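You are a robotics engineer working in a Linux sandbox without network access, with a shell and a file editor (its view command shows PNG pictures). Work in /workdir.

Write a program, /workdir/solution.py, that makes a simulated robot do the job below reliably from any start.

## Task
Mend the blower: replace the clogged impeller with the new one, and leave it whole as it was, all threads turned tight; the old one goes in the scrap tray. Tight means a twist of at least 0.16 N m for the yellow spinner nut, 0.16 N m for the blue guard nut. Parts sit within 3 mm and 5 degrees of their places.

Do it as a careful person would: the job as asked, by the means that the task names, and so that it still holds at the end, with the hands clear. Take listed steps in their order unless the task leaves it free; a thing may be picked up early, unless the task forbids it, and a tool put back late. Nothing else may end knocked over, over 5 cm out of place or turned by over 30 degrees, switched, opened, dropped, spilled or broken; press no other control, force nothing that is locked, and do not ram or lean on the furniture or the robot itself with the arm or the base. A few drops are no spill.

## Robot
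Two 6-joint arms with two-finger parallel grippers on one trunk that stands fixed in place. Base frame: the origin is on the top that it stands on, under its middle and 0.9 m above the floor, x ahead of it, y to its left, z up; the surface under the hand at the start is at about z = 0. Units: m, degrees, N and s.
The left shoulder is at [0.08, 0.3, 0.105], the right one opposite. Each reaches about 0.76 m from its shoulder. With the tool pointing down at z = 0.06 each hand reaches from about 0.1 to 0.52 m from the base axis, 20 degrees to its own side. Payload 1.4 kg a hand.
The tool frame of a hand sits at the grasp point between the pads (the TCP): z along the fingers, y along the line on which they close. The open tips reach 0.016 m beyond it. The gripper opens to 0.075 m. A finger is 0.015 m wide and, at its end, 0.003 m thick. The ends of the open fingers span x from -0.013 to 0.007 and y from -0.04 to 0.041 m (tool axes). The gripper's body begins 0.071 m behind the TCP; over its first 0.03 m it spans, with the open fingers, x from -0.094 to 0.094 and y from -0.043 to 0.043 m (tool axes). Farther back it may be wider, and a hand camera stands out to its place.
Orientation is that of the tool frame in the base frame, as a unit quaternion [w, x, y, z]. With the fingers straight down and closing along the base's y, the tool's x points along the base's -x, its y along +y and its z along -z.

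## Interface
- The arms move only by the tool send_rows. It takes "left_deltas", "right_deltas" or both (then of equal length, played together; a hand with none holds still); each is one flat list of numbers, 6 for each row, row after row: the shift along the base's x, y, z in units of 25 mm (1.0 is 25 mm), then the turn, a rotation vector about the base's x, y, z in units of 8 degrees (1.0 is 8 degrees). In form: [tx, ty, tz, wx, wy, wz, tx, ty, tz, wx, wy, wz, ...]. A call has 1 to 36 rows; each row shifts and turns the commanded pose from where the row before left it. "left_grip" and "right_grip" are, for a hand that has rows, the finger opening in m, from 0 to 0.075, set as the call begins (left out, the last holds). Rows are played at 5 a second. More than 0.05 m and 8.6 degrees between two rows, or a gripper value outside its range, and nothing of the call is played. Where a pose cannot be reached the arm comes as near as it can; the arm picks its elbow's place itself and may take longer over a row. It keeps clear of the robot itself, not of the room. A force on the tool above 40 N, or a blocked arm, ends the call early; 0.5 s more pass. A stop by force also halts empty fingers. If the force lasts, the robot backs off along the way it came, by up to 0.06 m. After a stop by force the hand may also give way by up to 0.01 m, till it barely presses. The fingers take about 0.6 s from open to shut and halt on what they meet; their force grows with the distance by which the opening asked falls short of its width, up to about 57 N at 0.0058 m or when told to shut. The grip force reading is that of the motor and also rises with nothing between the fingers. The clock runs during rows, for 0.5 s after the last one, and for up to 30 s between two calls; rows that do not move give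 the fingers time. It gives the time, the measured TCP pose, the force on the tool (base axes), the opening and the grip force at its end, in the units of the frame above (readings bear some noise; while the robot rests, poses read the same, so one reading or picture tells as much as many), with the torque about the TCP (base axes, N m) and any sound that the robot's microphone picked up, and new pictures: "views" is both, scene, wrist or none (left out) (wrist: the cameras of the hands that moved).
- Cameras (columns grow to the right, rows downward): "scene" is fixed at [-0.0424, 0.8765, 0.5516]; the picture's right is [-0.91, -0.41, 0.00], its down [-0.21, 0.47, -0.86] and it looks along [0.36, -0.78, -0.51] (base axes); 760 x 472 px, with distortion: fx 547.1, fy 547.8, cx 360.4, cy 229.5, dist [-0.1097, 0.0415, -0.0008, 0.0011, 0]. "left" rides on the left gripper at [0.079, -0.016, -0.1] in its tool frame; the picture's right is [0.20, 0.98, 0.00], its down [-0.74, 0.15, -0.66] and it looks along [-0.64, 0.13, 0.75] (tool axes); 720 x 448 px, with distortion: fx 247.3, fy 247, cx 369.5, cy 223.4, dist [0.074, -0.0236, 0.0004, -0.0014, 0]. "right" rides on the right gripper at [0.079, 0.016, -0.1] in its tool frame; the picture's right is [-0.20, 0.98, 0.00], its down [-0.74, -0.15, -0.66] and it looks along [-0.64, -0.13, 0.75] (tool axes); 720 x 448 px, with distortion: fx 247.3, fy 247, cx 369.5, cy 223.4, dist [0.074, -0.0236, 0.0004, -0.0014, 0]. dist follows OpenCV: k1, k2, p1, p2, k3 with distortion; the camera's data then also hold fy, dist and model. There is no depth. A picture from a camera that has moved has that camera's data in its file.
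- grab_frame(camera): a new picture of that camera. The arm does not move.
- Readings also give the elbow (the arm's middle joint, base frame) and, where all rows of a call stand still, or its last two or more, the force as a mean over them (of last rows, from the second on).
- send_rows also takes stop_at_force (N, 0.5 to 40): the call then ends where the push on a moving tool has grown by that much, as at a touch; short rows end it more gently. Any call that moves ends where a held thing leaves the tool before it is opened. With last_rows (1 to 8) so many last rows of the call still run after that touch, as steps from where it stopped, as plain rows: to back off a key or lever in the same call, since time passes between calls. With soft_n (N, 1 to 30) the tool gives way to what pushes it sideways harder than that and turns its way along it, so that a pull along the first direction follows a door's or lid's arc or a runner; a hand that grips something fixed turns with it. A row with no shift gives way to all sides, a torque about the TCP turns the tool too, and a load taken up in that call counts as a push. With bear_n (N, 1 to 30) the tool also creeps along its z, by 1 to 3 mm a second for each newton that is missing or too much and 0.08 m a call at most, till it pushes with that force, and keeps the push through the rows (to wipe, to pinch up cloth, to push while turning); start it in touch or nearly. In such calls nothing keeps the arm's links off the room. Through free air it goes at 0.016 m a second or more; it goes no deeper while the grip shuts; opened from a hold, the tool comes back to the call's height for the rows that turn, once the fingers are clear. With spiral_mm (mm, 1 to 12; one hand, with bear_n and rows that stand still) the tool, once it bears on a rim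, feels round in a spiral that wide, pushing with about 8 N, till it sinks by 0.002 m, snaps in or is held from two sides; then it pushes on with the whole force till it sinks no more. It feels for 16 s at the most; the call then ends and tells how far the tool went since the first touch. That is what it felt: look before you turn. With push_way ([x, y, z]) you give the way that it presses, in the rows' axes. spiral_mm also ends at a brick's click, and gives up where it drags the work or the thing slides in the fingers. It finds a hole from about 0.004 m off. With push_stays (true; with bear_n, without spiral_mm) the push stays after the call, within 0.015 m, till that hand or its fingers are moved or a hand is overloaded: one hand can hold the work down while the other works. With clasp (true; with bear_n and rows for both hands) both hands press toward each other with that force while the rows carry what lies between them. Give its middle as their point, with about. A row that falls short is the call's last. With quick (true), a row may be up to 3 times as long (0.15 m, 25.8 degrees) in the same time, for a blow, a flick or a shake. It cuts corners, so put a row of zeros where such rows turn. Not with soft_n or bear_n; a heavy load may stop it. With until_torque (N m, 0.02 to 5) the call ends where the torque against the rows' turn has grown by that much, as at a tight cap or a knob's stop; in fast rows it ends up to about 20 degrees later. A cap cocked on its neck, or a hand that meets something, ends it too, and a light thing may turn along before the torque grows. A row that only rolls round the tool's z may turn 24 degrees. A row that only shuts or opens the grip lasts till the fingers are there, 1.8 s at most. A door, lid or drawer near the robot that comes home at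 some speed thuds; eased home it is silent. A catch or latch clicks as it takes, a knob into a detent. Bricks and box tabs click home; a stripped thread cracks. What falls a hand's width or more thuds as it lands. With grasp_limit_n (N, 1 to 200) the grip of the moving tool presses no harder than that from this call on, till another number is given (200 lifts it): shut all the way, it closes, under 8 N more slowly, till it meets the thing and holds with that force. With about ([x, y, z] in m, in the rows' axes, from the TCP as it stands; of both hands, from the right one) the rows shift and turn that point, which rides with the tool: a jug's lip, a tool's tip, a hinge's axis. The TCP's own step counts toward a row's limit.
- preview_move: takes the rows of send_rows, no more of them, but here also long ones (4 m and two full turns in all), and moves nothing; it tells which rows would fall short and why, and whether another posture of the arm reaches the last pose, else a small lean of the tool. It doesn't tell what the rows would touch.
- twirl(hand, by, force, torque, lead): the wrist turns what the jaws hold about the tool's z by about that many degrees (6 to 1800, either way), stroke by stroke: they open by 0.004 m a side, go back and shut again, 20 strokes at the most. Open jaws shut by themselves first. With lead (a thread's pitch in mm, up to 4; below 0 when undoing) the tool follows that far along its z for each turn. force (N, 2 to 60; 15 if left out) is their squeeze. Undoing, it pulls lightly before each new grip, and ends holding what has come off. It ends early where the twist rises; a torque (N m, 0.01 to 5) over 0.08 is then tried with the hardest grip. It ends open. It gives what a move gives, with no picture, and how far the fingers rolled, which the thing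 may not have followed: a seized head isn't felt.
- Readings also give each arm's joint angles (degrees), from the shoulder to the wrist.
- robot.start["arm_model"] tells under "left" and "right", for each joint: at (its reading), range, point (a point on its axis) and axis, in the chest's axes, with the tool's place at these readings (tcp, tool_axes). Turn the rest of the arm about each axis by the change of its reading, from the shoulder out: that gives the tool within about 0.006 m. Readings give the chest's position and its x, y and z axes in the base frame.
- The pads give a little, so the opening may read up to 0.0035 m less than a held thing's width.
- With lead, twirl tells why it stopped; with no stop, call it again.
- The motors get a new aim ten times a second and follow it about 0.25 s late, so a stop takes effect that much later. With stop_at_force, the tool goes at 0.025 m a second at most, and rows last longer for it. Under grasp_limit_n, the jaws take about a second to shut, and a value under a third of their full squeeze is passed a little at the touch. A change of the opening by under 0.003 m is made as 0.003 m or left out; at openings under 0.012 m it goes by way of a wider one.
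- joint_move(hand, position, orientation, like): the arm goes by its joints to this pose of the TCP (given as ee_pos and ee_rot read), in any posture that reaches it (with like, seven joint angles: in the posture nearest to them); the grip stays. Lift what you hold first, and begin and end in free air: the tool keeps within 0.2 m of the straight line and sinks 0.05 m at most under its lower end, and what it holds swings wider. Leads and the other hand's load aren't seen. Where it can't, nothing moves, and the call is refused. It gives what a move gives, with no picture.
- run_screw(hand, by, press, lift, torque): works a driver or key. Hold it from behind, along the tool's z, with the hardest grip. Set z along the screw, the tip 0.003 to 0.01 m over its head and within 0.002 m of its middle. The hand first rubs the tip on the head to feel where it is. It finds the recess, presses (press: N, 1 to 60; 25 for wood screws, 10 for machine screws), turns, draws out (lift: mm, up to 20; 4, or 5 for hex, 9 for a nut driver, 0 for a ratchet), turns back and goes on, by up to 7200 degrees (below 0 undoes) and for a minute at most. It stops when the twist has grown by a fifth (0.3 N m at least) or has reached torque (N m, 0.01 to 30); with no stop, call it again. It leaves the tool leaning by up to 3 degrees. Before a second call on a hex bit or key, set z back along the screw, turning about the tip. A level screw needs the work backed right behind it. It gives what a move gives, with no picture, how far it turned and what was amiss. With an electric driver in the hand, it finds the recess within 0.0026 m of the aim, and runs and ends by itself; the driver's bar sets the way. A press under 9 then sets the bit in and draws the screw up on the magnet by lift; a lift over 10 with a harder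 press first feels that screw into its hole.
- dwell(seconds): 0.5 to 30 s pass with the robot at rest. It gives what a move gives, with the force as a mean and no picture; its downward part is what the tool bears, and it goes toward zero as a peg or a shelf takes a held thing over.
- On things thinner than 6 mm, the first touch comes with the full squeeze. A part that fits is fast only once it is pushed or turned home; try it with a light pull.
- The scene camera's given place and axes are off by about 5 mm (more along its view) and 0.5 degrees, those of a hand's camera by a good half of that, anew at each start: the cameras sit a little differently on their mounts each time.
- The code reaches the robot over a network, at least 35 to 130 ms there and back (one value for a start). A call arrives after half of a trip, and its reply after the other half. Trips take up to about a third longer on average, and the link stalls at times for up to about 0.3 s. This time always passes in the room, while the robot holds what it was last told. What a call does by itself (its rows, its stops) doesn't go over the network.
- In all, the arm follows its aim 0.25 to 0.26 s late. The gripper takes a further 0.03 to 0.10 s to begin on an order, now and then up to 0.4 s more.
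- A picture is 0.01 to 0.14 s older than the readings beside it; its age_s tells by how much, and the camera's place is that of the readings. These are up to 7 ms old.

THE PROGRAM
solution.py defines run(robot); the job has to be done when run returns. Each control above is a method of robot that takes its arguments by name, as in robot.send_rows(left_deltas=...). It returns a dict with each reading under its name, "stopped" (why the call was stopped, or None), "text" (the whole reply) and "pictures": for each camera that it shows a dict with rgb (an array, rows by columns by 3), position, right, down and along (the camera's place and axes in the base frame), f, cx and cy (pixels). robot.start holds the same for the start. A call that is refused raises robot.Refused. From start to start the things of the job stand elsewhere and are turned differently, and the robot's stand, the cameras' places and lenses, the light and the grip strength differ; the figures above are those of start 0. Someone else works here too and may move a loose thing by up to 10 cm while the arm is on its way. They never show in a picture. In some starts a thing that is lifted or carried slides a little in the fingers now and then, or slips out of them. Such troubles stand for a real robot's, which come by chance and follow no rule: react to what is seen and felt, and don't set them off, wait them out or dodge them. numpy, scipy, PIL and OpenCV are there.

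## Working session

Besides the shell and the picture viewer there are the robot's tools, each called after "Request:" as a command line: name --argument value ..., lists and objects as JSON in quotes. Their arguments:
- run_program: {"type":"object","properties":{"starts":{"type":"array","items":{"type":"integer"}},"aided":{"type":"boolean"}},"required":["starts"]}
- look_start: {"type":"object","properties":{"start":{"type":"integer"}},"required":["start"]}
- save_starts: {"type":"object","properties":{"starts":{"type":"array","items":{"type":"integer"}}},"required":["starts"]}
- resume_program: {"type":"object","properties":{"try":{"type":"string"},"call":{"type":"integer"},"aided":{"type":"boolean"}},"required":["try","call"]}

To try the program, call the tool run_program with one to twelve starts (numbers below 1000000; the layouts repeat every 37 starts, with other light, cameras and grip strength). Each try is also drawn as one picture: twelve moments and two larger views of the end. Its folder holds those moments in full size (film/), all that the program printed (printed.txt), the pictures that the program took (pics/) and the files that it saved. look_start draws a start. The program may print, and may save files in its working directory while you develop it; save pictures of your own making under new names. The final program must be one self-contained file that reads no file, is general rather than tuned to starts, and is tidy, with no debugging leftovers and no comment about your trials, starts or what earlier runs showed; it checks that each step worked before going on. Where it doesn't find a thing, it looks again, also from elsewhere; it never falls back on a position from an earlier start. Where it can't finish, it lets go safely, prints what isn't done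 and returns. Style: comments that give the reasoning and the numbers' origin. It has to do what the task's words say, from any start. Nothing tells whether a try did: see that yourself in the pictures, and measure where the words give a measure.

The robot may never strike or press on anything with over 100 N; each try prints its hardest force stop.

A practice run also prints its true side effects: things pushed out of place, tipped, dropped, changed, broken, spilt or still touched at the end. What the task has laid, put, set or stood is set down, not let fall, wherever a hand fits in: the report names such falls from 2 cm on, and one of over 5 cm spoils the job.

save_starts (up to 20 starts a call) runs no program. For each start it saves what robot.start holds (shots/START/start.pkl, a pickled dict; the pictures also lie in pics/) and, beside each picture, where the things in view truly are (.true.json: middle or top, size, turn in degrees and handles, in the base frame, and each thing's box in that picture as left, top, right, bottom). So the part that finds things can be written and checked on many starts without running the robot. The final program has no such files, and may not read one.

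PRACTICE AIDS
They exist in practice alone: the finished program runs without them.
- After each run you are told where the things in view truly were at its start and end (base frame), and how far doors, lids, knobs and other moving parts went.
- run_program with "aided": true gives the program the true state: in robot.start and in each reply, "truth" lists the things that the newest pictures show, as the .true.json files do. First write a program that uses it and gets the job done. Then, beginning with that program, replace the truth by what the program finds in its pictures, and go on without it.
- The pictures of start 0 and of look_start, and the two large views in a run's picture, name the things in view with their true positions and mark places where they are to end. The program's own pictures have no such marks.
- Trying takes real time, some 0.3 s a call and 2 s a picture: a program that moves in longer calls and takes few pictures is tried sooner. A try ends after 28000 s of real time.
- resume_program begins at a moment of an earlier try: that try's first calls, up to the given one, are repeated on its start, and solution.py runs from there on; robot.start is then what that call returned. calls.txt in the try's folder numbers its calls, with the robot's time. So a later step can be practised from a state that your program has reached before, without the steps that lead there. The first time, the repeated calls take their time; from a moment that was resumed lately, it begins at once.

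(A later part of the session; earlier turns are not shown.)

```bash
cd /workdir/dev; cat p3_arm.py
```

```text
# ---------------------------------------------------------------- the arms

GRIP = frame((0, 0, .008))      # the middle of the pads' ends, in the tool frame; all poses here are of this point
JOINTS = [0, 1, 3, 4, 5, 6]     # the third of the seven listed joints is a dummy
TRAVEL = .20                    # with the grip at this height, what it holds clears the blower by 0.03 m


class Setback(Exception):
    """A step went wrong in a way that a fresh start at it may mend."""


class Chain:
    """The arm as its motors believe it to be."""

    def __init__(self, model, chest):
        self.home, self.limits = np.array(model['at'])[JOINTS], np.array(model['range'])[JOINTS]
        self.points = np.array(model['point'])[JOINTS] + chest
        self.axes = np.array(model['axis'])[JOINTS]
        self.axes /= np.linalg.norm(self.axes, axis=1)[:, None]
        self.tool = frame(np.add(model['tcp'], chest), Rotation.from_matrix(np.array(model['tool_axes']).T).as_matrix())

    def fk(self, q, with_jacobian=False):
        R, t, P, A = np.eye(3), np.zeros(3), [], []
        for point, axis, angle in zip(self.points, self.axes, q - self.home):
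            P.append(R @ point + t)
            A.append(R @ axis)
            R = R @ rot(axis * angle)
            t = P[-1] - R @ point
        T = frame(t, R) @ self.tool
        return (T, np.vstack([np.cross(A, T[:3, 3] - P).T, np.transpose(A)])) if with_jacobian else T

    def bearing(self, p):
        return np.degrees(np.arctan2(p[1] - self.points[0, 1], p[0] - self.points[0, 0]))

    def ik(self, T, q=None):
        if q is None:       # elbow up, hand down
            az = self.bearing(T[:3, 3])
            q = np.array([az * self.axes[0, 2], 15, 90, 75, 90, wrap(heading(T) - az) * self.axes[5, 2]])
        for _ in range(25):
            now, J = self.fk(q, True)
            e = gap(T, now)
            e[3:] = np.radians(e[3:])
            if np.abs(e).max() < 2e-5:
                return q
            dq = np.degrees(np.linalg.solve(J.T @ J + 1e-6 * np.eye(6), J.T @ e))
            q = q + dq * min(1, 20 / np.abs(dq).max())
        return None


class Arm:
    """One arm, moved in true coordinates.

    The readings come from the motors, whose zeros are off by degrees. `errors` holds the six joint
    offsets, a shift of the whole arm and the camera's slip on its mount; Survey learns them.
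    """
    PRIOR = np.array([.8, .8, 1.8, 3.5, 1.5, 1.7] + [.0035] * 3 + [.0025] * 3 + [.3] * 3)

    def __init__(self, robot, side):
        self.robot, self.side = robot, side
        self.chain = Chain(robot.start['arm_model'][side], np.array(robot.start['chest position']))
        self.foot = self.chain.points[0, :2]
        self.errors = np.zeros(15)
        self.bias = np.zeros(6)         # what the command needs beyond the aim to overcome sag and friction
        self.load = None                # the part in the fingers
        self.gripped = self.held = None     # its frame in that of the grip: as it was taken, and as last seen
        self.mount = None
        self.note(robot.start)
        self.mount = inv(self.tcp) @ Picture(robot.start['pictures'][side]).T
        self.note(robot.start)
        self.sent, self.aim = self.tcp, self.q

    def note(self, reply):
        r = {k[len(self.side) + 1:]: v for k, v in reply.items() if k.startswith(self.side + '_')}
        self.reply, self.picture = reply, None
        self.tcp = frame(r['ee_pos'], Rotation.from_quat(np.roll(r['ee_rot'], -1)).as_matrix())
        self.width, self.squeeze = r['gripper_width'], r['gripper_force']
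        self.force, self.moment = np.array(r.get('mean force', r['wrist_force'])), np.array(r['moment'])
        if self.mount is not None and self.side in reply.get('pictures', {}):
            self.picture = Picture(reply['pictures'][self.side])
            self.tcp = self.picture.T @ inv(self.mount)     # the camera's axes come with more digits
        coarse = np.array(r['joint angles'])[JOINTS]
        fine = self.chain.ik(self.tcp, coarse)
        self.q = coarse if fine is None else fine

    def shift(self, errors):
        # The offsets leave the hand's place nearly right in the starting posture and grow from there.
        return errors[6:9] + self.chain.tool[:3, 3] - self.chain.fk(self.chain.home + errors[:6])[:3, 3]

    def true_tool(self, q, errors):
        return frame(self.shift(errors)) @ self.chain.fk(q + errors[:6])

    def lens(self, errors=None):
        """The camera in the tool frame."""
        return nudge(self.mount, (self.errors if errors is None else errors)[9:])

    def camera(self, errors=None):
        errors = self.errors if errors is None else errors
        return self.true_tool(self.q, errors) @ self.lens(errors)

    def pose(self, q=None):
        return self.true_tool(self.q if q is None else q, self.errors) @ GRIP

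    def solve(self, T, margin=3., near=None):
        """Motor angles that put the grip truly at T, or None."""
        offsets = self.errors[:6]
        q = self.chain.ik(frame(-self.shift(self.errors)) @ T @ inv(GRIP), None if near is None else near + offsets)
        if q is None:
            return None
        q = q - offsets
        both = np.array([q, q + offsets])       # the limits bind the reading, the hard stops the true joint
        room = min((both - self.chain.limits[:, 0]).min(), (self.chain.limits[:, 1] - both).min())
        return q if room > margin and q[2] > 35 else None      # a nearly straight elbow is weak and inexact

    def eased(self, T, margin=4.):
        """T tipped outward by as little as brings it within reach: the wrist bends by 88 degrees at most."""
        for _ in range(28):
            if self.solve(T, margin) is not None:
                return T
            q = self.chain.ik(T @ inv(GRIP))
            az = np.radians(self.chain.bearing(T[:3, 3]) if q is None else q[0] * self.chain.axes[0, 2])
            T = nudge(T, [0, 0, 0, 2.5 * np.sin(az), -2.5 * np.cos(az), 0])
        raise Setback('a place is out of reach')

    def facing(self, p, turn=0., lean=0.):
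        """A downward pose at p, turned by `turn` from the arm's own plane."""
        return self.eased(downward(p, self.chain.bearing(p) + turn, lean))

    def send(self, angles, grip=None, wait=0, still=0, look=False, **options):
        """Plays one row for each set of motor angles, with `wait` rows at rest before and `still` after."""
        rows = [np.zeros(6)] * wait
        for q in angles:
            T = self.chain.fk(np.clip(q + self.bias, *(self.chain.limits + [.7, -.7]).T))
            rows.append(gap(T, self.sent) / ([.025] * 3 + [8.] * 3))
            self.sent, self.aim = T, q
        rows += [np.zeros(6)] * still
        for start in range(0, len(rows), 36):
            args = {self.side + '_deltas': np.ravel(rows[start:start + 36]).tolist(), **options}
            if grip is not None:
                args[self.side + '_grip'] = float(grip)
            if look and start + 36 >= len(rows):
                args['views'] = 'wrist'
            self.note(self.robot.send_rows(**args))
            cut = bool(self.reply['stopped']) or 'out of reach' in self.reply['text']
            if cut or 'bear_n' in options:       # the robot goes on from where the hand now is
                self.sent, self.aim = self.tcp, self.q - self.bias
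            if self.load and self.width < self.load.width - .008:
                lost, self.load = self.load, None
                raise Setback(f'the {lost.name} left the fingers')
            if cut:
                return False
        return True

    def steps(self, way, step, turn):
        """Angles along way(0..1), eased at both ends, in rows of at most `step` m and `turn` degrees."""
        n = 1
        while True:
            t = np.arange(1, n + 1) / n
            qs = [way(s) for s in t - .5 * np.sin(2 * np.pi * t) / (2 * np.pi)]
            if any(q is None for q in qs):
                raise Setback('a pose on the way is out of reach')
            Ts = [self.sent] + [self.chain.fk(q + self.bias) for q in qs]
            d = np.array([gap(b, a) for a, b in zip(Ts, Ts[1:])])
            size = np.c_[np.linalg.norm(d[:, :3], axis=1) / step, np.linalg.norm(d[:, 3:], axis=1) / turn]
            if size.max() <= 1:
                return qs
            if n > 150:
                raise Setback('the way has a jump')
            n = max(n + 1, int(n * min(size.max(), 4)))

    def catch_up(self):
        """Takes what was last commanded as the aim, so that a way can begin there without a jump."""
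        q = self.chain.ik(self.sent, self.aim + self.bias)
        self.aim = self.aim if q is None else q - self.bias

    def line(self, T, step=.03, turn=7.5, **options):
        self.catch_up()
        T0 = self.pose(self.aim)
        d = gap(T, T0)
        return self.send(self.steps(lambda s: self.solve(nudge(T0, d * s), -3., self.aim), step, turn), **options)

    def swing(self, T, step=.045, turn=8., **options):
        """Goes to T evenly in every joint."""
        self.bias = np.zeros(6)
        self.catch_up()
        q0, q1 = self.aim, self.solve(T, 0.)
        if q1 is None:
            raise Setback('a pose is out of reach')
        return self.send(self.steps(lambda s: q0 + (q1 - q0) * s, step, turn), **options)

    def raised(self, T):
        return self.eased(lifted(T, max(0., TRAVEL - T[2, 3])))

    def travel(self, T, grip=None, **options):
        """Goes to T over the top of things."""
        here = self.pose()
        legs = [(self.line, T)]
        if norm(T[:2, 3] - here[:2, 3]) > .02 or abs(wrap(heading(T) - heading(here))) > 20:
            legs = [(self.line, self.raised(here))] * bool(here[2, 3] < TRAVEL - .015)
            legs += [(self.swing, self.raised(T)), (self.line, T)] if T[2, 3] < TRAVEL - .03 else [(self.swing, T)]
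        for move, goal in legs:
            if not move(goal, step=.04, **(dict(options, grip=grip) if goal is T else {})):
                raise Setback('the way was blocked')

    def miss(self):
        d = gap(self.pose(self.aim), self.pose())
        return norm(d[:3]), norm(d[3:])

    def settle(self, within=.001, tries=3, **options):
        """In free air: adds what the soft joints fall short by to the command until the hand is there."""
        for _ in range(tries):
            metres, degrees = self.miss()
            if metres < within and degrees < 700 * within:
                break
            self.bias = np.clip(self.bias + .9 * (self.aim - self.q), -2.5, 2.5)
            self.send([self.aim], **options)

    def look(self, past_load=True):
        """The picture from where the hand is, with the hand and, if so wished, what it holds blanked out."""
        if self.picture is None:
            self.send([], still=1, look=True)
        self.picture.clear[:] = 1
        hide_hand(self.picture, self.side, self.width, self.lens())
        if self.load and past_load:
            P = self.load.model[:, :3]
            self.picture.hide(apply(GRIP @ self.held, np.vstack([P, P * [1, 1, 0]])), self.lens(), 5)
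        return self.picture


class Survey:
    """Kalman filter over both arms' errors and the places (x, y, yaw, z) of the blower and of one loose part."""
    BLOWER, LOOSE = np.arange(30, 34), np.arange(34, 38)
    PLAY = spread(.0005, .15)       # play in the joints, which differs from picture to picture
    STEPS = np.array([.01] * 6 + [1e-5] * 6 + [.01] * 3 + [1e-5, 1e-5, .01, 1e-5])

    def __init__(self, arms):
        self.x = np.zeros(38)
        self.P = np.diag(np.r_[Arm.PRIOR, Arm.PRIOR, np.zeros(8)] ** 2)
        self.own = {arm.side: np.arange(15) + 15 * i for i, arm in enumerate(arms)}
        self.arms = arms

    def expect(self, slot, place, metres, degrees, height=0.):
        self.x[slot] = *place[:2, 3], heading(place), place[2, 3]
        self.P[slot, :] = self.P[:, slot] = 0
        self.loosen(slot, metres, degrees, height)

    def loosen(self, slot, metres, degrees, height=0.):
        self.P[slot, slot] += np.square([metres, metres, degrees, height])

    def where(self, slot):
        return level(*self.x[slot])

    def predict(self, arm, slot):
        """The view as a function of the state, the part of the state that it needs, and its value and spread."""
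        i = np.r_[self.own[arm.side], slot]

        def view(x):
            return inv(level(*x[15:])) @ arm.camera(x[:15])

        T, J = jacobian(view, self.x[i], self.STEPS)
        return view, i, T, J @ self.P[np.ix_(i, i)] @ J.T + self.PLAY

    def absorb(self, view, i, T, H, noise):
        """Takes in that a picture showed view(x[i]) to be T, with the information H."""
        x0, P = self.x[i], self.P[np.ix_(i, i)]
        x = x0
        for _ in range(3):
            Tx, J = jacobian(view, x, self.STEPS[:len(i)])
            W = np.linalg.inv(J @ P @ J.T + noise)
            step = self.P[:, i] @ J.T @ W @ (gap(T, Tx) + J @ (x - x0))
            x = x0 + step[i]
        C = self.P[:, i] @ J.T
        self.P = self.P - C @ (W - W @ np.linalg.solve(W + H, W)) @ C.T
        self.x = self.x + step
        for arm in self.arms:
            arm.errors = self.x[self.own[arm.side]]

    def observe(self, arm, model, slot, search=0):
        """Fits the model in the arm's picture; returns the camera's pose in the model's frame, or None."""
        pic, joints = arm.look(), self.own[arm.side][:6]
        self.P[joints, joints] += .03 ** 2      # sag makes the offsets drift with the posture
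        view, i, T0, S = self.predict(arm, slot)
        T, H, share, met = fit_view(pic, model, T0, S, search)
        d = gap(T, T0)
        self.last = share, met, d @ np.linalg.solve(S, d), d
        if share < .5 or met < min(30, len(model) / 4) or d @ np.linalg.solve(S, d) > 60:
            return None
        self.absorb(view, i, T, H, self.PLAY)
        return T

    def observe_fingers(self, arm):
        """The camera sits up to 5 mm off its given place; the fingers in its picture tell where."""
        pic, i, noise = arm.look(), self.own[arm.side], spread(.0005, .1)
        pic.clear[:] = 1
        T0, J = jacobian(arm.lens, self.x[i], self.STEPS[:15])
        T, H, share, met = fit_view(pic, finger_model(arm.side, arm.width), T0, J @ self.P[np.ix_(i, i)] @ J.T + noise, 20)
        self.last = share, met, 0, gap(T, T0)
        if share > .72:
            self.absorb(arm.lens, i, T, H, noise)
        return share > .72
```

```bash
cd /workdir/dev; sed -n 1,330p p4_job.py
```

```text
# ---------------------------------------------------------------- the job

class Thing:
    def __init__(self, name, model, footprint, colour=None, symmetry=0):
        self.name, self.model, self.colour = name, model, colour
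        self.footprint = np.array(footprint)    # discs (x, y, radius) that it covers
        self.symmetry = symmetry                # the least turn that leaves it looking the same; 0 if round
        self.place = None
        self.fitted = False


class Part(Thing):
    """A thing with a seat on the blower. It is gripped on its axis, `height` above its underside."""

    def __init__(self, seat, entry, height, width, *thing, **looks):
        super().__init__(*thing, **looks)
        self.seat, self.height, self.width = seat, height, width
        self.entry = entry          # height of its underside where it meets the stud or shaft
        self.rise = 0.              # how far a nut stands above its seat


def hand_points():
    """The hand's underside in the grip's frame: body with camera, wrist, and the fingers' slanted backs."""
    x, y = np.meshgrid(np.linspace(-.094, .1, 20), np.linspace(-.045, .045, 10))
    wrist = [circle(.045, z, 20) for z in np.arange(-.1, -.24, -.02)]
    backs = [np.linspace((-.03, side, -.02), (-.06, side, -.052), 5) for side in (-.024, .024)]
    return np.vstack([np.c_[x.ravel(), y.ravel(), np.full(x.size, -.079)], *wrist, *backs])


HAND = hand_points()
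OPEN = .042         # leaves 8 mm beside a nut, knob or hub, and still fits into the impeller
TRAY_FLOOR = .004


def grasp(part, lean):
    """The grip in the part's frame."""
    return downward((0, 0, part.height), 0, lean)


def turned(place, yaw):
    return level(*place[:2, 3], yaw, place[2, 3])


class Job:
    def __init__(self, robot):
        self.arms = [Arm(robot, 'left'), Arm(robot, 'right')]
        self.survey = Survey(self.arms)
        self.bare = np.zeros(GRID.shape[:2], bool)
        self.blower = Thing('blower', None, [(0, 0, .115), (.05, .06, .06)], symmetry=360)
        self.tray = Thing('scrap tray', TRAY, [(0, 0, .1)], 'red', 90)
        nut, wheel = (.0125, .024), (.030, .024)
        self.blue = [Part(level(x, 0, 0, .1205), STUD_TOP, *nut, 'blue nut', NUT, [(0, 0, .013)], 'blue') for x in (-STUD, STUD)]
        self.yellow = Part(level(0, 0, 0, FLOOR + HUB), SHAFT_TOP, *nut, 'yellow nut', NUT, [(0, 0, .013)], 'yellow')
        self.guard = Part(level(0, 0, 0, RIM), STUD_TOP, .017, .026, 'guard', GUARD,
                          [(0, 0, .087), (-STUD, 0, .014), (STUD, 0, .014)], symmetry=180)
        self.old = Part(level(0, 0, 0, FLOOR), SHAFT_TOP, *wheel, 'clogged impeller', IMPELLER, [(0, 0, .052)], 'brown')
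        self.new = Part(level(0, 0, 0, FLOOR), SHAFT_TOP, *wheel, 'new impeller', IMPELLER, [(0, 0, .052)])
        self.parts = [*self.blue, self.guard, self.yellow, self.old, self.new]
        for part in self.parts:
            part.fitted = part is not self.new
        self.guard_spot = None

    # ------------------------------------------------------------ seeing

    def seat(self, part):
        return self.survey.where(Survey.BLOWER) @ lifted(part.seat, part.rise)

    def place(self, thing):
        return self.seat(thing) if thing.fitted else thing.place

    def model(self, thing):
        if thing is not self.blower:
            return thing.model
        closed = self.guard.fitted
        shown = [p for p in self.parts if p.fitted and (p.seat[2, 3] >= RIM) == closed]
        return np.vstack([OUTLET if closed else HOUSING] + [placed(p.model, lifted(p.seat, p.rise)) for p in shown])

    def spot(self, thing, z=0.):
        """Where in the present picture the thing stands, if it is there at all, and how well it shows."""
        arm, survey, model = self.arm, self.survey, self.model(thing)
        pic, camera = arm.look(), arm.camera()
        if thing is self.tray:
            found = colour_matches(pic, camera, 'red', .025, .08, True)
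            return (level(*found[0][:3]), found[0][3]) if found and found[0][3] > .2 else (None, 0)
        if model is NUT:
            guesses = colour_matches(pic, camera, thing.colour, z + .008, .014, False)
        else:
            guesses = shape_matches(pic, camera, model, z, np.arange(0, thing.symmetry + 1, 30))
        best = None, 0
        for x, y, yaw, _ in guesses:
            survey.expect(Survey.LOOSE, level(x, y, yaw, z), .01, 8 * bool(thing.symmetry), .003)
            *_, T, S = survey.predict(arm, Survey.LOOSE)
            T, _, share, met = fit_view(pic, model, T, S, 30 if thing.symmetry else 8)
            if thing.symmetry:      # the rings have given its middle; now try every turn
                turns = np.arange(0, thing.symmetry, 3)
                for _ in range(2):
                    turn = level(0, 0, max(turns, key=lambda a: support(pic, model, level(0, 0, -a) @ T)))
                    T, _, share, met = fit_view(pic, model, inv(turn) @ T, spread(.005, 2), 26 * (share < .5))
            place = camera @ inv(T)
            place = level(*place[:2, 3], heading(place), z)
            if share > .6 and met > max(best[1], len(model) / 5) and self.is_it(thing, place, pic, T):
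                best = place, met
                if share > .75:
                    break
        return best

    def is_it(self, thing, place, pic, T):
        """Tells a part from its twin: impellers by their colour, blue nuts by where the other one is."""
        if thing.model is IMPELLER:
            u = pic.project(circle(.047, .052, 40), T)
            u = u[pic.shows(u)].astype(int)
            return (np.median(tint(pic, 'brown')[u[:, 1], u[:, 0]]) > .5) == (thing.colour == 'brown')
        twins = [self.place(p) for p in self.blue if p is not thing and thing in self.blue]
        return all(twin is None or norm(gap(twin, place)[:2]) > .02 for twin in twins)

    def watch(self, thing, afresh=False):
        """Updates a thing's place from the present picture; False if it isn't in it."""
        survey, thing = self.survey, self.blower if thing.fitted else thing
        slot = Survey.BLOWER if thing is self.blower else Survey.LOOSE
        if thing is not self.tray and thing.place is not None and not afresh:
            if thing is self.blower:
                survey.loosen(slot, .001, .4)       # it stands loose and shifts under the work
            else:
                survey.expect(slot, thing.place, .005, 3, .0005)
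            if survey.observe(self.arm, self.model(thing), slot, 20) is not None:
                thing.place = survey.where(slot)
                return True
        place, _ = self.spot(thing)
        if place is None:
            return False
        if thing is not self.tray:
            survey.expect(slot, place, .03, 4)
            if survey.observe(self.arm, self.model(thing), slot) is None:
                return False
            place = survey.where(slot)
        thing.place = place
        return True

    def lookouts(self, arm):
        """Poses that between them show all that the arm can reach: bearing and turn, both counted outward."""
        out = np.sign(arm.foot[1])
        for bearing, turn in (-20, -70), (10, 80), (65, 80), (70, -80), (-55, -35), (-20, 70), (-55, -90), (115, -80):
            p = apply(level(*arm.foot, out * bearing), (.28, 0, TRAVEL))
            yield arm.facing(p, out * turn)

    def rest(self, arm):
        arm.travel(arm.facing(apply(level(*arm.foot, 75 * np.sign(arm.foot[1])), (.26, 0, TRAVEL))))

    def use(self, arm):
        if arm is not self.arm:
            self.rest(self.arm)
            self.arm = arm

    def search(self, thing):
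        """Looks for a thing from all round, with the other arm as well."""
        first = self.arm
        for arm in sorted(self.arms, key=lambda a: a is not first):
            self.use(arm)
            for T in self.lookouts(arm):
                arm.travel(T, look=True)
                if self.watch(thing):
                    return self.use(first)
        self.use(first)
        raise Setback(f'the {thing.name} is nowhere to be seen')

    def see_held(self):
        """Measures how the part lies in the fingers; it may have slid since the last look."""
        arm = self.arm
        pic, lens = arm.look(past_load=False), inv(GRIP) @ arm.lens()
        # The pads fix it across their faces; along them it is known only as well as the aim was.
        for slack, search in (1, 0), (4, 30):
            T0, J = jacobian(lambda x: inv(nudge(arm.gripped, x)) @ lens, np.zeros(6), [1e-5] * 3 + [.01] * 3)
            S = J @ spread([.0012 * slack, .0006, .0012 * slack], [.8, 1.5 * slack, 1]) @ J.T + spread(.0001, .03)
            T, _, share, met = fit_view(pic, arm.load.model, T0, S, search)
            self.survey.last = share, met, gap(T, T0) @ np.linalg.solve(S, gap(T, T0)), gap(lens @ inv(T), arm.gripped)
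            if share > .6 and gap(T, T0) @ np.linalg.solve(S, gap(T, T0)) < 25:
                arm.held = lens @ inv(T)
                arm.gripped = arm.held if search else arm.gripped
                return

    # ------------------------------------------------------------ planning

    def things(self, but=None):
        return [t for t in [self.blower, self.tray, *self.parts] if t is not but and self.place(t) is not None]

    def is_clear(self, T):
        """Whether the hand can be at T, and above it, without touching anything known."""
        tops = [apply(self.place(t), (HOUSING if t is self.blower else t.model)[:, :3]) for t in self.things(self.arm.load)]
        tops += [circle(.055, .2, 30) + [*foot, 0] for foot in (*[a.foot for a in self.arms], (0, 0))]      # the robot
        tops, P = np.vstack(tops), apply(T, HAND)
        room = np.hypot(cdist(P[:, :2], tops[:, :2]), (P[:, 2:] - tops[:, 2]).clip(0))
        return min(room.min(), P[:, 2].min()) > .012

    def can(self, T, headroom=.02):
        return self.arm.solve(T, 4.) is not None and self.arm.solve(lifted(T, headroom)) is not None and self.is_clear(T)

    def yaws(self, place, hold, headroom=.02):
        """The yaws, handiest first, at which the hand can hold a part at `place`; `hold` is the grip in its frame."""
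        ahead = self.arm.chain.bearing(place[:3, 3]) - heading(hold)
        for turn in 0, 20, -20, 40, -40, 60, -60, 80, -80, 100, -100:
            if self.can(turned(place, ahead + turn) @ hold, headroom):
                yield ahead + turn

    def sweep(self, nut, hold):
        """The yaws between which the hand can swing round a nut, up to the end of its thread."""
        place = self.survey.where(Survey.BLOWER) @ lifted(nut.seat, .01)
        ahead, ends = self.arm.chain.bearing(place[:3, 3]) - heading(hold), []
        for way in -6, 6:
            yaw, q = ahead, self.arm.solve(turned(place, ahead) @ hold, 4.)
            while q is not None and abs(yaw - ahead) < 130:
                q = self.arm.solve(turned(place, yaw + way) @ hold, 4., q)
                yaw += way * (q is not None)
            ends.append(yaw)
        return ends

    def nut_lean(self, nut):
        """The least lean that gives long strokes; far from the shoulder an upright hand has none."""
        return max(range(0, 26, 5), key=lambda lean: min(np.ptp(self.sweep(nut, grasp(nut, lean - 3))), 190) - .5 * lean)

    def free_spots(self, part, hold):
        """Places on the bare counter for a part, the handiest first."""
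        free = self.bare.astype(np.uint8)
        taken = [(t.footprint, self.place(t)) for t in self.things(part)]
        if self.guard_spot is not None and part is not self.guard:
            taken.append((self.guard.footprint, self.guard_spot))
        for discs, place in taken:
            for x, y, r in discs:
                cv2.circle(free, cell(apply(place, (x, y, 0))), int(r / CELL) + 2, 0, -1)
        room = cv2.distanceTransform(free, cv2.DIST_L2, 5) * CELL
        spare = room - part.footprint[0, 2] - (.025 if part.model is NUT else 0)        # room for the fingers
        reach = np.linalg.norm(GRID - self.arm.foot, axis=2)
        cost = np.linalg.norm(GRID - self.blower.place[:2, 3], axis=2) + 2 * np.abs(reach - .3) - 20 * spare.clip(None, .015)
        cost = np.where((spare > -.004) & (reach > .2) & (reach < .45), cost, np.inf)[::3, ::3]
        for i in np.argsort(cost, axis=None)[:min(300, np.isfinite(cost).sum())]:
            place = level(*GRID[::3, ::3].reshape(-1, 2)[i])
            for yaw in self.yaws(place, hold):
                if all(room[cell(apply(turned(place, yaw), (x, y, 0)))[::-1]] > r - .004 for x, y, r in part.footprint[1:]):
                    yield turned(place, yaw)
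                    break

    # ------------------------------------------------------------ handling

    def approach(self, part, choose):
        """Brings the open fingers round a part, by sight. choose(place) gives the pose to grip it in."""
        arm = self.arm
        for _ in range(5):
            if self.place(part) is None:
                self.search(part)
            before = self.place(part)
            for height in .06, .022:        # the last look is late, as the part may be moved meanwhile
                T = choose(self.place(part))
                arm.travel(arm.eased(lifted(T, height)), grip=OPEN, still=1, look=True)
                if not self.watch(part):
                    self.search(self.blower if part.fitted else part)
                    break
                if norm(gap(self.place(part), before)[:2]) > .012:
                    break
                before = self.place(part)
            else:
                T = choose(before)
                if not arm.line(T, step=.012):
                    raise Setback(f'the fingers met something on the way to the {part.name}')
                arm.settle()
                return
        raise Setback(f'the {part.name} could not be approached')

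    def holding(self, part):
        """Notes that the shut fingers have the part."""
        arm = self.arm
        if abs(arm.width - part.width) > .005:
            arm.send([], grip=OPEN, still=1)
            raise Setback(f'the fingers missed the {part.name}')
        place = self.place(part)
        arm.held = inv(arm.pose()) @ (place if part.symmetry else turned(place, heading(arm.pose())))
        arm.held[1, 3] -= apply(arm.held, (0, 0, part.height))[1]       # the fingers centre it
        arm.load, arm.gripped = part, arm.held

    def pick(self, part, lean, suits=lambda T: True):
        """Grips a part at the given lean."""
        def choose(place):
            hold = grasp(part, lean)
            for yaw in self.yaws(place, hold):
                if suits(turned(place, yaw) @ hold):
                    return turned(place, yaw) @ hold
            raise Setback(f'there is no way to grip the {part.name}')

        self.approach(part, choose)
        self.arm.send([], grip=0., still=1)
        self.holding(part)

    def lift(self, part):
        """Draws the gripped part straight up until it is clear of the stud, shaft and housing."""
        arm = self.arm
        T, was_fitted = arm.pose(arm.aim), part.fitted
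        part.fitted, part.rise = False, 0.
        if was_fitted:
            part.place = None
        if was_fitted and part.model is not NUT:
            for z in np.arange(.01, part.entry - part.seat[2, 3] + .01, .01):
                arm.line(lifted(T, z), step=.006, still=1)
                if arm.force[2] < -10:      # the blower weighs about 13 N and would come along
                    part.fitted = True
                    arm.line(T)
                    self.let_go()
                    raise Setback(f'the {part.name} does not come off')
        up = STUD_TOP + .008 - (T @ arm.held)[2, 3] if was_fitted else 0.
        arm.line(arm.eased(lifted(T, max(up, .01 if was_fitted else .025))), step=.015, still=1, look=True)
        self.see_held()

    def lower(self, bottom, step=.0015):
        """Lowers the held part, plumb, until it meets something or its underside is at `bottom`; True if it met."""
        arm = self.arm
        T, drift = arm.pose(arm.aim), np.zeros(6)
        while (arm.pose() @ arm.held)[2, 3] > bottom:
            T, before = lifted(T, -step), arm.pose()[2, 3]
            if not arm.line(nudge(T, drift), still=1):
                return True
            # Joint friction alone reads as up to some 5 N, but then the hand still follows.
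            if arm.force[2] > 6.5 and before - arm.pose()[2, 3] < .6 * step or arm.pose()[2, 3] - T[2, 3] > .008:
                return True
            drift = np.clip(drift + .5 * gap(T, arm.pose()) * [1, 1, 0, 1, 1, 1], *np.outer([-1, 1], [.002] * 3 + [1.] * 3))
        return False

    def let_go(self):
        """Takes the pressure off, opens and rises out of the way."""
        arm = self.arm
        arm.catch_up()
```

```bash
cd /workdir/dev; sed -n 330,630p p4_job.py
```

```text
        arm.catch_up()
        T = arm.pose(arm.aim)
        T[2, 3] = arm.pose()[2, 3]
        arm.line(T)
        arm.load = None
        arm.send([], grip=OPEN, still=1)
        arm.line(arm.eased(lifted(T, .02), 0.), step=.015)
        arm.line(arm.eased(lifted(T, .06)), still=1, look=True)

    def put_down(self, part, place):
        arm = self.arm
        arm.line(arm.eased(lifted(place, .007) @ inv(arm.held)), step=.015)
        if not self.lower(place[2, 3] - .015, .002):
            raise Setback(f'there is nothing under the {part.name}')
        part.place = level(*(arm.pose() @ arm.held)[:2, 3], heading(arm.pose() @ arm.held), place[2, 3])
        self.let_go()

    def park(self, part):
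        arm = self.arm
        place = next(self.free_spots(part, inv(arm.held)), None)
        if place is None:
            raise Setback(f'there is no room on the counter for the {part.name}')
        arm.travel(arm.eased(lifted(place, .04) @ inv(arm.held)), still=1, look=True)
        self.see_held()
        self.put_down(part, place)
        self.watch(part)

    def line_up(self, part, yaw, offset=(0, 0)):
        """Brings the held part to just above its stud or shaft, by sight."""
        arm = self.arm

        def goal(height):
            seat = self.survey.where(Survey.BLOWER) @ part.seat
            return level(*seat[:2, 3] + offset, yaw(seat), part.entry + height)

        for height in .025, .004, .003, .003, .003:
            T = goal(height) @ inv(arm.held)
            arm.travel(arm.eased(T) if height > .01 else T)
            arm.settle(.0015 if height > .01 else .0005)
            seen = self.watch(self.blower)
            self.see_held()
            miss = gap(arm.pose() @ arm.held, goal(height))
            if not seen or norm(miss[:2]) > .012:
                raise Setback('the blower is not where it was')
            if height < .01 and norm(miss[:2]) + np.radians(abs(miss[5])) * STUD * bool(part.symmetry) < .0007:
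                break
        arm.line(goal(.002) @ inv(arm.held))

    # ------------------------------------------------------------ nuts

    def yaw(self, T, hold):
        """The yaw of a hand pose on the scale of sweep()."""
        ahead = self.arm.chain.bearing(T[:3, 3]) - heading(hold)
        return ahead + wrap(heading(T @ inv(hold)) - ahead)

    def stroke(self, nut, hold, end, shut=True, rate=22., **options):
        """Swings the hand round the nut's axis to the yaw `end`; a shut hand follows the thread's pitch."""
        arm, place, climb = self.arm, self.seat(nut), shut * PITCH / 360
        arm.bias = np.zeros(6)      # the friction that it made up for now pulls the other way
        arm.catch_up()
        start, angles = self.yaw(arm.pose(arm.aim), hold), [arm.aim]
        for yaw in np.linspace(start, end, int(np.ceil(abs(end - start) / rate)) + 1)[1:]:
            angles.append(arm.solve(lifted(turned(place, yaw), climb * (yaw - start)) @ hold, -8., angles[-1]))
            if angles[-1] is None:
                raise Setback(f'the hand cannot swing round the {nut.name}')
        done = arm.send(angles[1:], grip=0. if shut else OPEN, quick=bool(rate > 7), **options)
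        nut.rise += climb * (self.yaw(arm.pose(), hold) - start)
        return done

    def regrip(self, nut, hold, end):
        """Opens, swings back and centres on the nut again."""
        arm = self.arm
        arm.load = None
        self.stroke(nut, hold, end, shut=False, wait=2, look=True)
        self.watch(self.blower)
        T = turned(self.seat(nut), end) @ hold
        if norm(gap(T, arm.pose())[:3]) > .0012:
            arm.aim = arm.solve(T, -8., arm.aim)
            arm.settle(.0012, 2)

    def is_free(self, nut):
        """Tries a light pull. A nut that is still on its thread takes the blower along, which shows in the pictures."""
        arm, model = self.arm, self.model(self.blower)
        model = model[np.hypot(*(model[:, :2] - nut.seat[:2, 3]).T) > .0135]
        eye = inv(GRIP) @ arm.lens()

        def height(grip):
            T0, J = jacobian(lambda x: nudge(grip, x) @ eye, np.zeros(6), [1e-5] * 3 + [.01] * 3)
            return fit_view(arm.look(), model, T0, J @ spread([.001, .001, .003], [1., 1., .5]) @ J.T + spread(.0001, .03))[0] @ inv(eye)

        arm.look()
        T, low = arm.pose(arm.aim), height(inv(self.survey.where(Survey.BLOWER)) @ arm.pose())
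        T[2, 3] = arm.pose()[2, 3]
        for pull in .002, .004, .006, .008:
            arm.line(lifted(T, pull), still=1, look=True)
            risen = height(lifted(low, pull / 3))[2, 3] - low[2, 3]
            self.pull = risen, arm.pose()[2, 3] - T[2, 3]
            if risen > .0025:
                return True
            if risen < .001 and arm.force[2] < -6:
                break
        arm.line(T)
        return False

    def unscrew(self, nut):
        arm = self.arm
        hold = grasp(nut, self.nut_lean(nut))
        first, last = self.sweep(nut, hold)
        self.approach(nut, lambda place: turned(place, first) @ hold)
        while nut.rise < .012:
            self.stroke(nut, hold, last, wait=2, look=bool(nut.rise > self.TEST - .001))
            self.holding(nut)
            if nut.rise > self.TEST and self.is_free(nut):
                # Back to the middle of the swing, where the arm has most room to rise.
                arm.line(arm.eased(lifted(turned(self.seat(nut), (first + last) / 2), .014) @ hold))
                return
            self.regrip(nut, hold, first)
        raise Setback(f'the {nut.name} does not come off')

    TEST = .0056

    def start_thread(self, nut):
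        arm = self.arm
        for offset in [(0, 0), (0, 0)] + [circle(.0012, 0, 6)[k, :2] for k in (0, 2, 4, 1, 3, 5)]:
            first, last = self.sweep(nut, inv(arm.held))
            self.line_up(nut, lambda seat: last, offset)
            if not self.lower(nut.entry - .008):
                raise Setback(f'the {nut.name} missed its thread')
            arm.look()
            self.watch(self.blower)
            self.see_held()
            nut.rise = (arm.pose(arm.aim) @ arm.held)[2, 3] - nut.seat[2, 3] + .001
            hold = inv(arm.held)
            self.stroke(nut, hold, last - 42, rate=7.)
            self.stroke(nut, hold, first, rate=15., look=True)
            nut.rise = nut.entry - .001 - nut.seat[2, 3] - PITCH * (last - first) / 360
            if not self.is_free(nut):
                nut.fitted = True
                return
            nut.rise = 0.
        raise Setback(f'the {nut.name} does not take its thread')

    def screw_on(self, nut):
        arm, lean = self.arm, self.nut_lean(nut)
        if not nut.fitted:
            if arm.load is not nut:
                self.pick(nut, lean)
                self.lift(nut)
            self.start_thread(nut)
        hold = grasp(nut, lean)
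        first, last = self.sweep(nut, hold)
        for _ in range(40):
            self.regrip(nut, hold, last)
            if not self.stroke(nut, hold, first, rate=7. if nut.rise < .002 else 22., wait=2, until_torque=.1) and self.tighten(nut, hold, first):
                nut.rise = 0.
                return self.let_go()
        raise Setback(f'the {nut.name} does not come tight')

    TWIST = .3

    def tighten(self, nut, hold, first):
        arm = self.arm
        for yaw in np.arange(self.yaw(arm.pose(), hold) - 2, first, -2):
            self.stroke(nut, hold, yaw, rate=7., still=2)
            if arm.moment[2] > self.TWIST:
                return True
        return False

    # ------------------------------------------------------------ the steps

    def get_bearings(self):
        """Finds the blower, learns the nearer arm's errors on it and looks round."""
        survey = self.survey
        for arm in self.arms:       # straight up first: the hands start as low as the blower's top
            arm.line(arm.raised(arm.pose()), still=1, look=True)
            survey.observe_fingers(arm)
        for arm in self.arms:
            self.use(arm)
            arm.travel(next(self.lookouts(arm)), still=1, look=True)
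            survey.observe_fingers(arm)
            if self.watch(self.blower):
                break
        else:
            self.search(self.blower)
        arm = min(self.arms, key=lambda a: norm(a.foot - self.blower.place[:2, 3]))
        self.use(arm)
        self.rest(self.arms[arm is self.arms[0]])
        # Seen from all round, the guard shows up each joint's offset.
        out, views = np.sign(arm.foot[1]), []
        for turn, shift in (-80, 0), (0, .04), (0, -.02), (80, 0):
            p = apply(turned(self.blower.place, arm.chain.bearing(self.blower.place[:3, 3])), (shift, 0, .185))
            arm.travel(arm.facing(p, turn * out), still=1, look=True)
            survey.observe_fingers(arm)
            if survey.observe(arm, self.model(self.blower), Survey.BLOWER, 30) is None and not self.watch(self.blower):
                self.search(self.blower)
            self.blower.place = survey.where(Survey.BLOWER)
        self.watch(self.blower, afresh=False)

    def look_round(self):
        arm, shown = self.arm, {self.new: 0, self.tray: 0}
        lookouts = list(self.lookouts(arm))
        for n, T in enumerate(lookouts[1:]):
            arm.travel(T, still=1, look=True)
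            self.bare |= bare_counter(arm.look(), arm.camera())[0]
            for thing in shown:
                place, score = self.spot(thing)
                if score > shown[thing]:
                    thing.place, shown[thing] = place, score
            if n >= 2:
                self.guard_spot = next(self.free_spots(self.guard, grasp(self.guard, 10)), None)
                if self.guard_spot is not None and shown[self.new] and shown[self.tray] > .4:
                    break

    def take_nut(self, nut):
        if nut.fitted:
            self.unscrew(nut)
            self.lift(nut)
        self.park(nut)

    def lean_for(self, part, *places):
        for lean in range(5, 41, 5):
            if all(next(self.yaws(place, grasp(part, lean), headroom), None) is not None for place, headroom in places):
                return lean
        raise Setback(f'the {part.name} is out of reach')

    def take_guard(self):
        guard = self.guard
        self.guard_yaw = heading(self.seat(guard))
        self.pick(guard, self.lean_for(guard, (self.seat(guard), .025)))
        self.lift(guard)
        self.park(guard)
        self.arm.travel(self.arm.facing(np.r_[self.blower.place[:2, 3], .17]), still=1, look=True)
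        if not self.watch(self.blower, afresh=True):
            self.search(self.blower)

    def scrap_old(self):
        arm, old = self.arm, self.old
        if self.tray.place is None:
            self.search(self.tray)
        leans = [lean for lean in range(5, 41, 5) if next(self.yaws(self.seat(old), grasp(old, lean), .05), None) is not None]
        level_there = [lean for lean in leans if lean >= 15 and next(self.yaws(self.tray.place, grasp(old, lean), 0), None) is not None]
        self.pick(old, level_there[0] if level_there else leans[-1])
        self.lift(old)
        for _ in range(4):
            before = self.tray.place
            yaw = next(self.yaws(before, inv(arm.held), 0), arm.chain.bearing(before[:3, 3]))
            arm.travel(arm.eased(lifted(turned(before, yaw), .06) @ inv(arm.held)), still=1, look=True)
            self.see_held()
            if not self.watch(self.tray):
                self.search(self.tray)
            elif norm(gap(self.tray.place, before)[:2]) < .012:
                break
        self.put_down(old, lifted(turned(self.tray.place, yaw), TRAY_FLOOR))

    def slide_on(self, part, yaw):
        """Lowers the held guard or impeller over its studs or shaft."""
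        arm = self.arm
        for offset in [(0, 0), (0, 0)] + [circle(.0012, 0, 6)[k, :2] for k in (0, 2, 4, 1, 3, 5)]:
            self.line_up(part, yaw, offset)
            seat = part.seat[2, 3]
            met = self.lower(part.entry - .005) or self.lower(seat + .007, .005) or self.lower(seat - .008)
            arm.look()
            self.see_held()
            if met and (arm.pose() @ arm.held)[2, 3] < seat + .003:
                part.fitted = True
                self.let_go()
                return self.watch(self.blower)
            arm.line(lifted(arm.pose(), part.entry + .004 - (arm.pose() @ arm.held)[2, 3]), step=.006)
        raise Setback(f'the {part.name} does not go on')

    def fit_new(self):
        new = self.new
        if new.place is None:
            self.search(new)
        self.pick(new, self.lean_for(new, (new.place, .02), (self.seat(new), .05)))
        self.lift(new)
        yaw = next(self.yaws(self.seat(new), inv(self.arm.held), .05))
        self.slide_on(new, lambda seat: yaw)

    def fit_guard(self):
        guard = self.guard

        def yaw(seat):      # it goes back the way round that it came off
            return self.guard_yaw + wrap(heading(seat) - self.guard_yaw, 180)

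        seat = turned(self.seat(guard), yaw(self.seat(guard)))
        self.pick(guard, self.lean_for(guard, (seat, .025), (guard.place, .02)), lambda T: self.can(seat @ inv(guard.place) @ T))
        self.lift(guard)
        self.slide_on(guard, yaw)

    def steps(self):
        return [(self.get_bearings,), (self.look_round,), (self.take_nut, self.blue[0]), (self.take_nut, self.blue[1]), (self.take_guard,),
                (self.take_nut, self.yellow), (self.scrap_old,), (self.fit_new,), (self.screw_on, self.yellow), (self.fit_guard,),
                (self.screw_on, self.blue[0]), (self.screw_on, self.blue[1]), (lambda: self.rest(self.arm),)]
```

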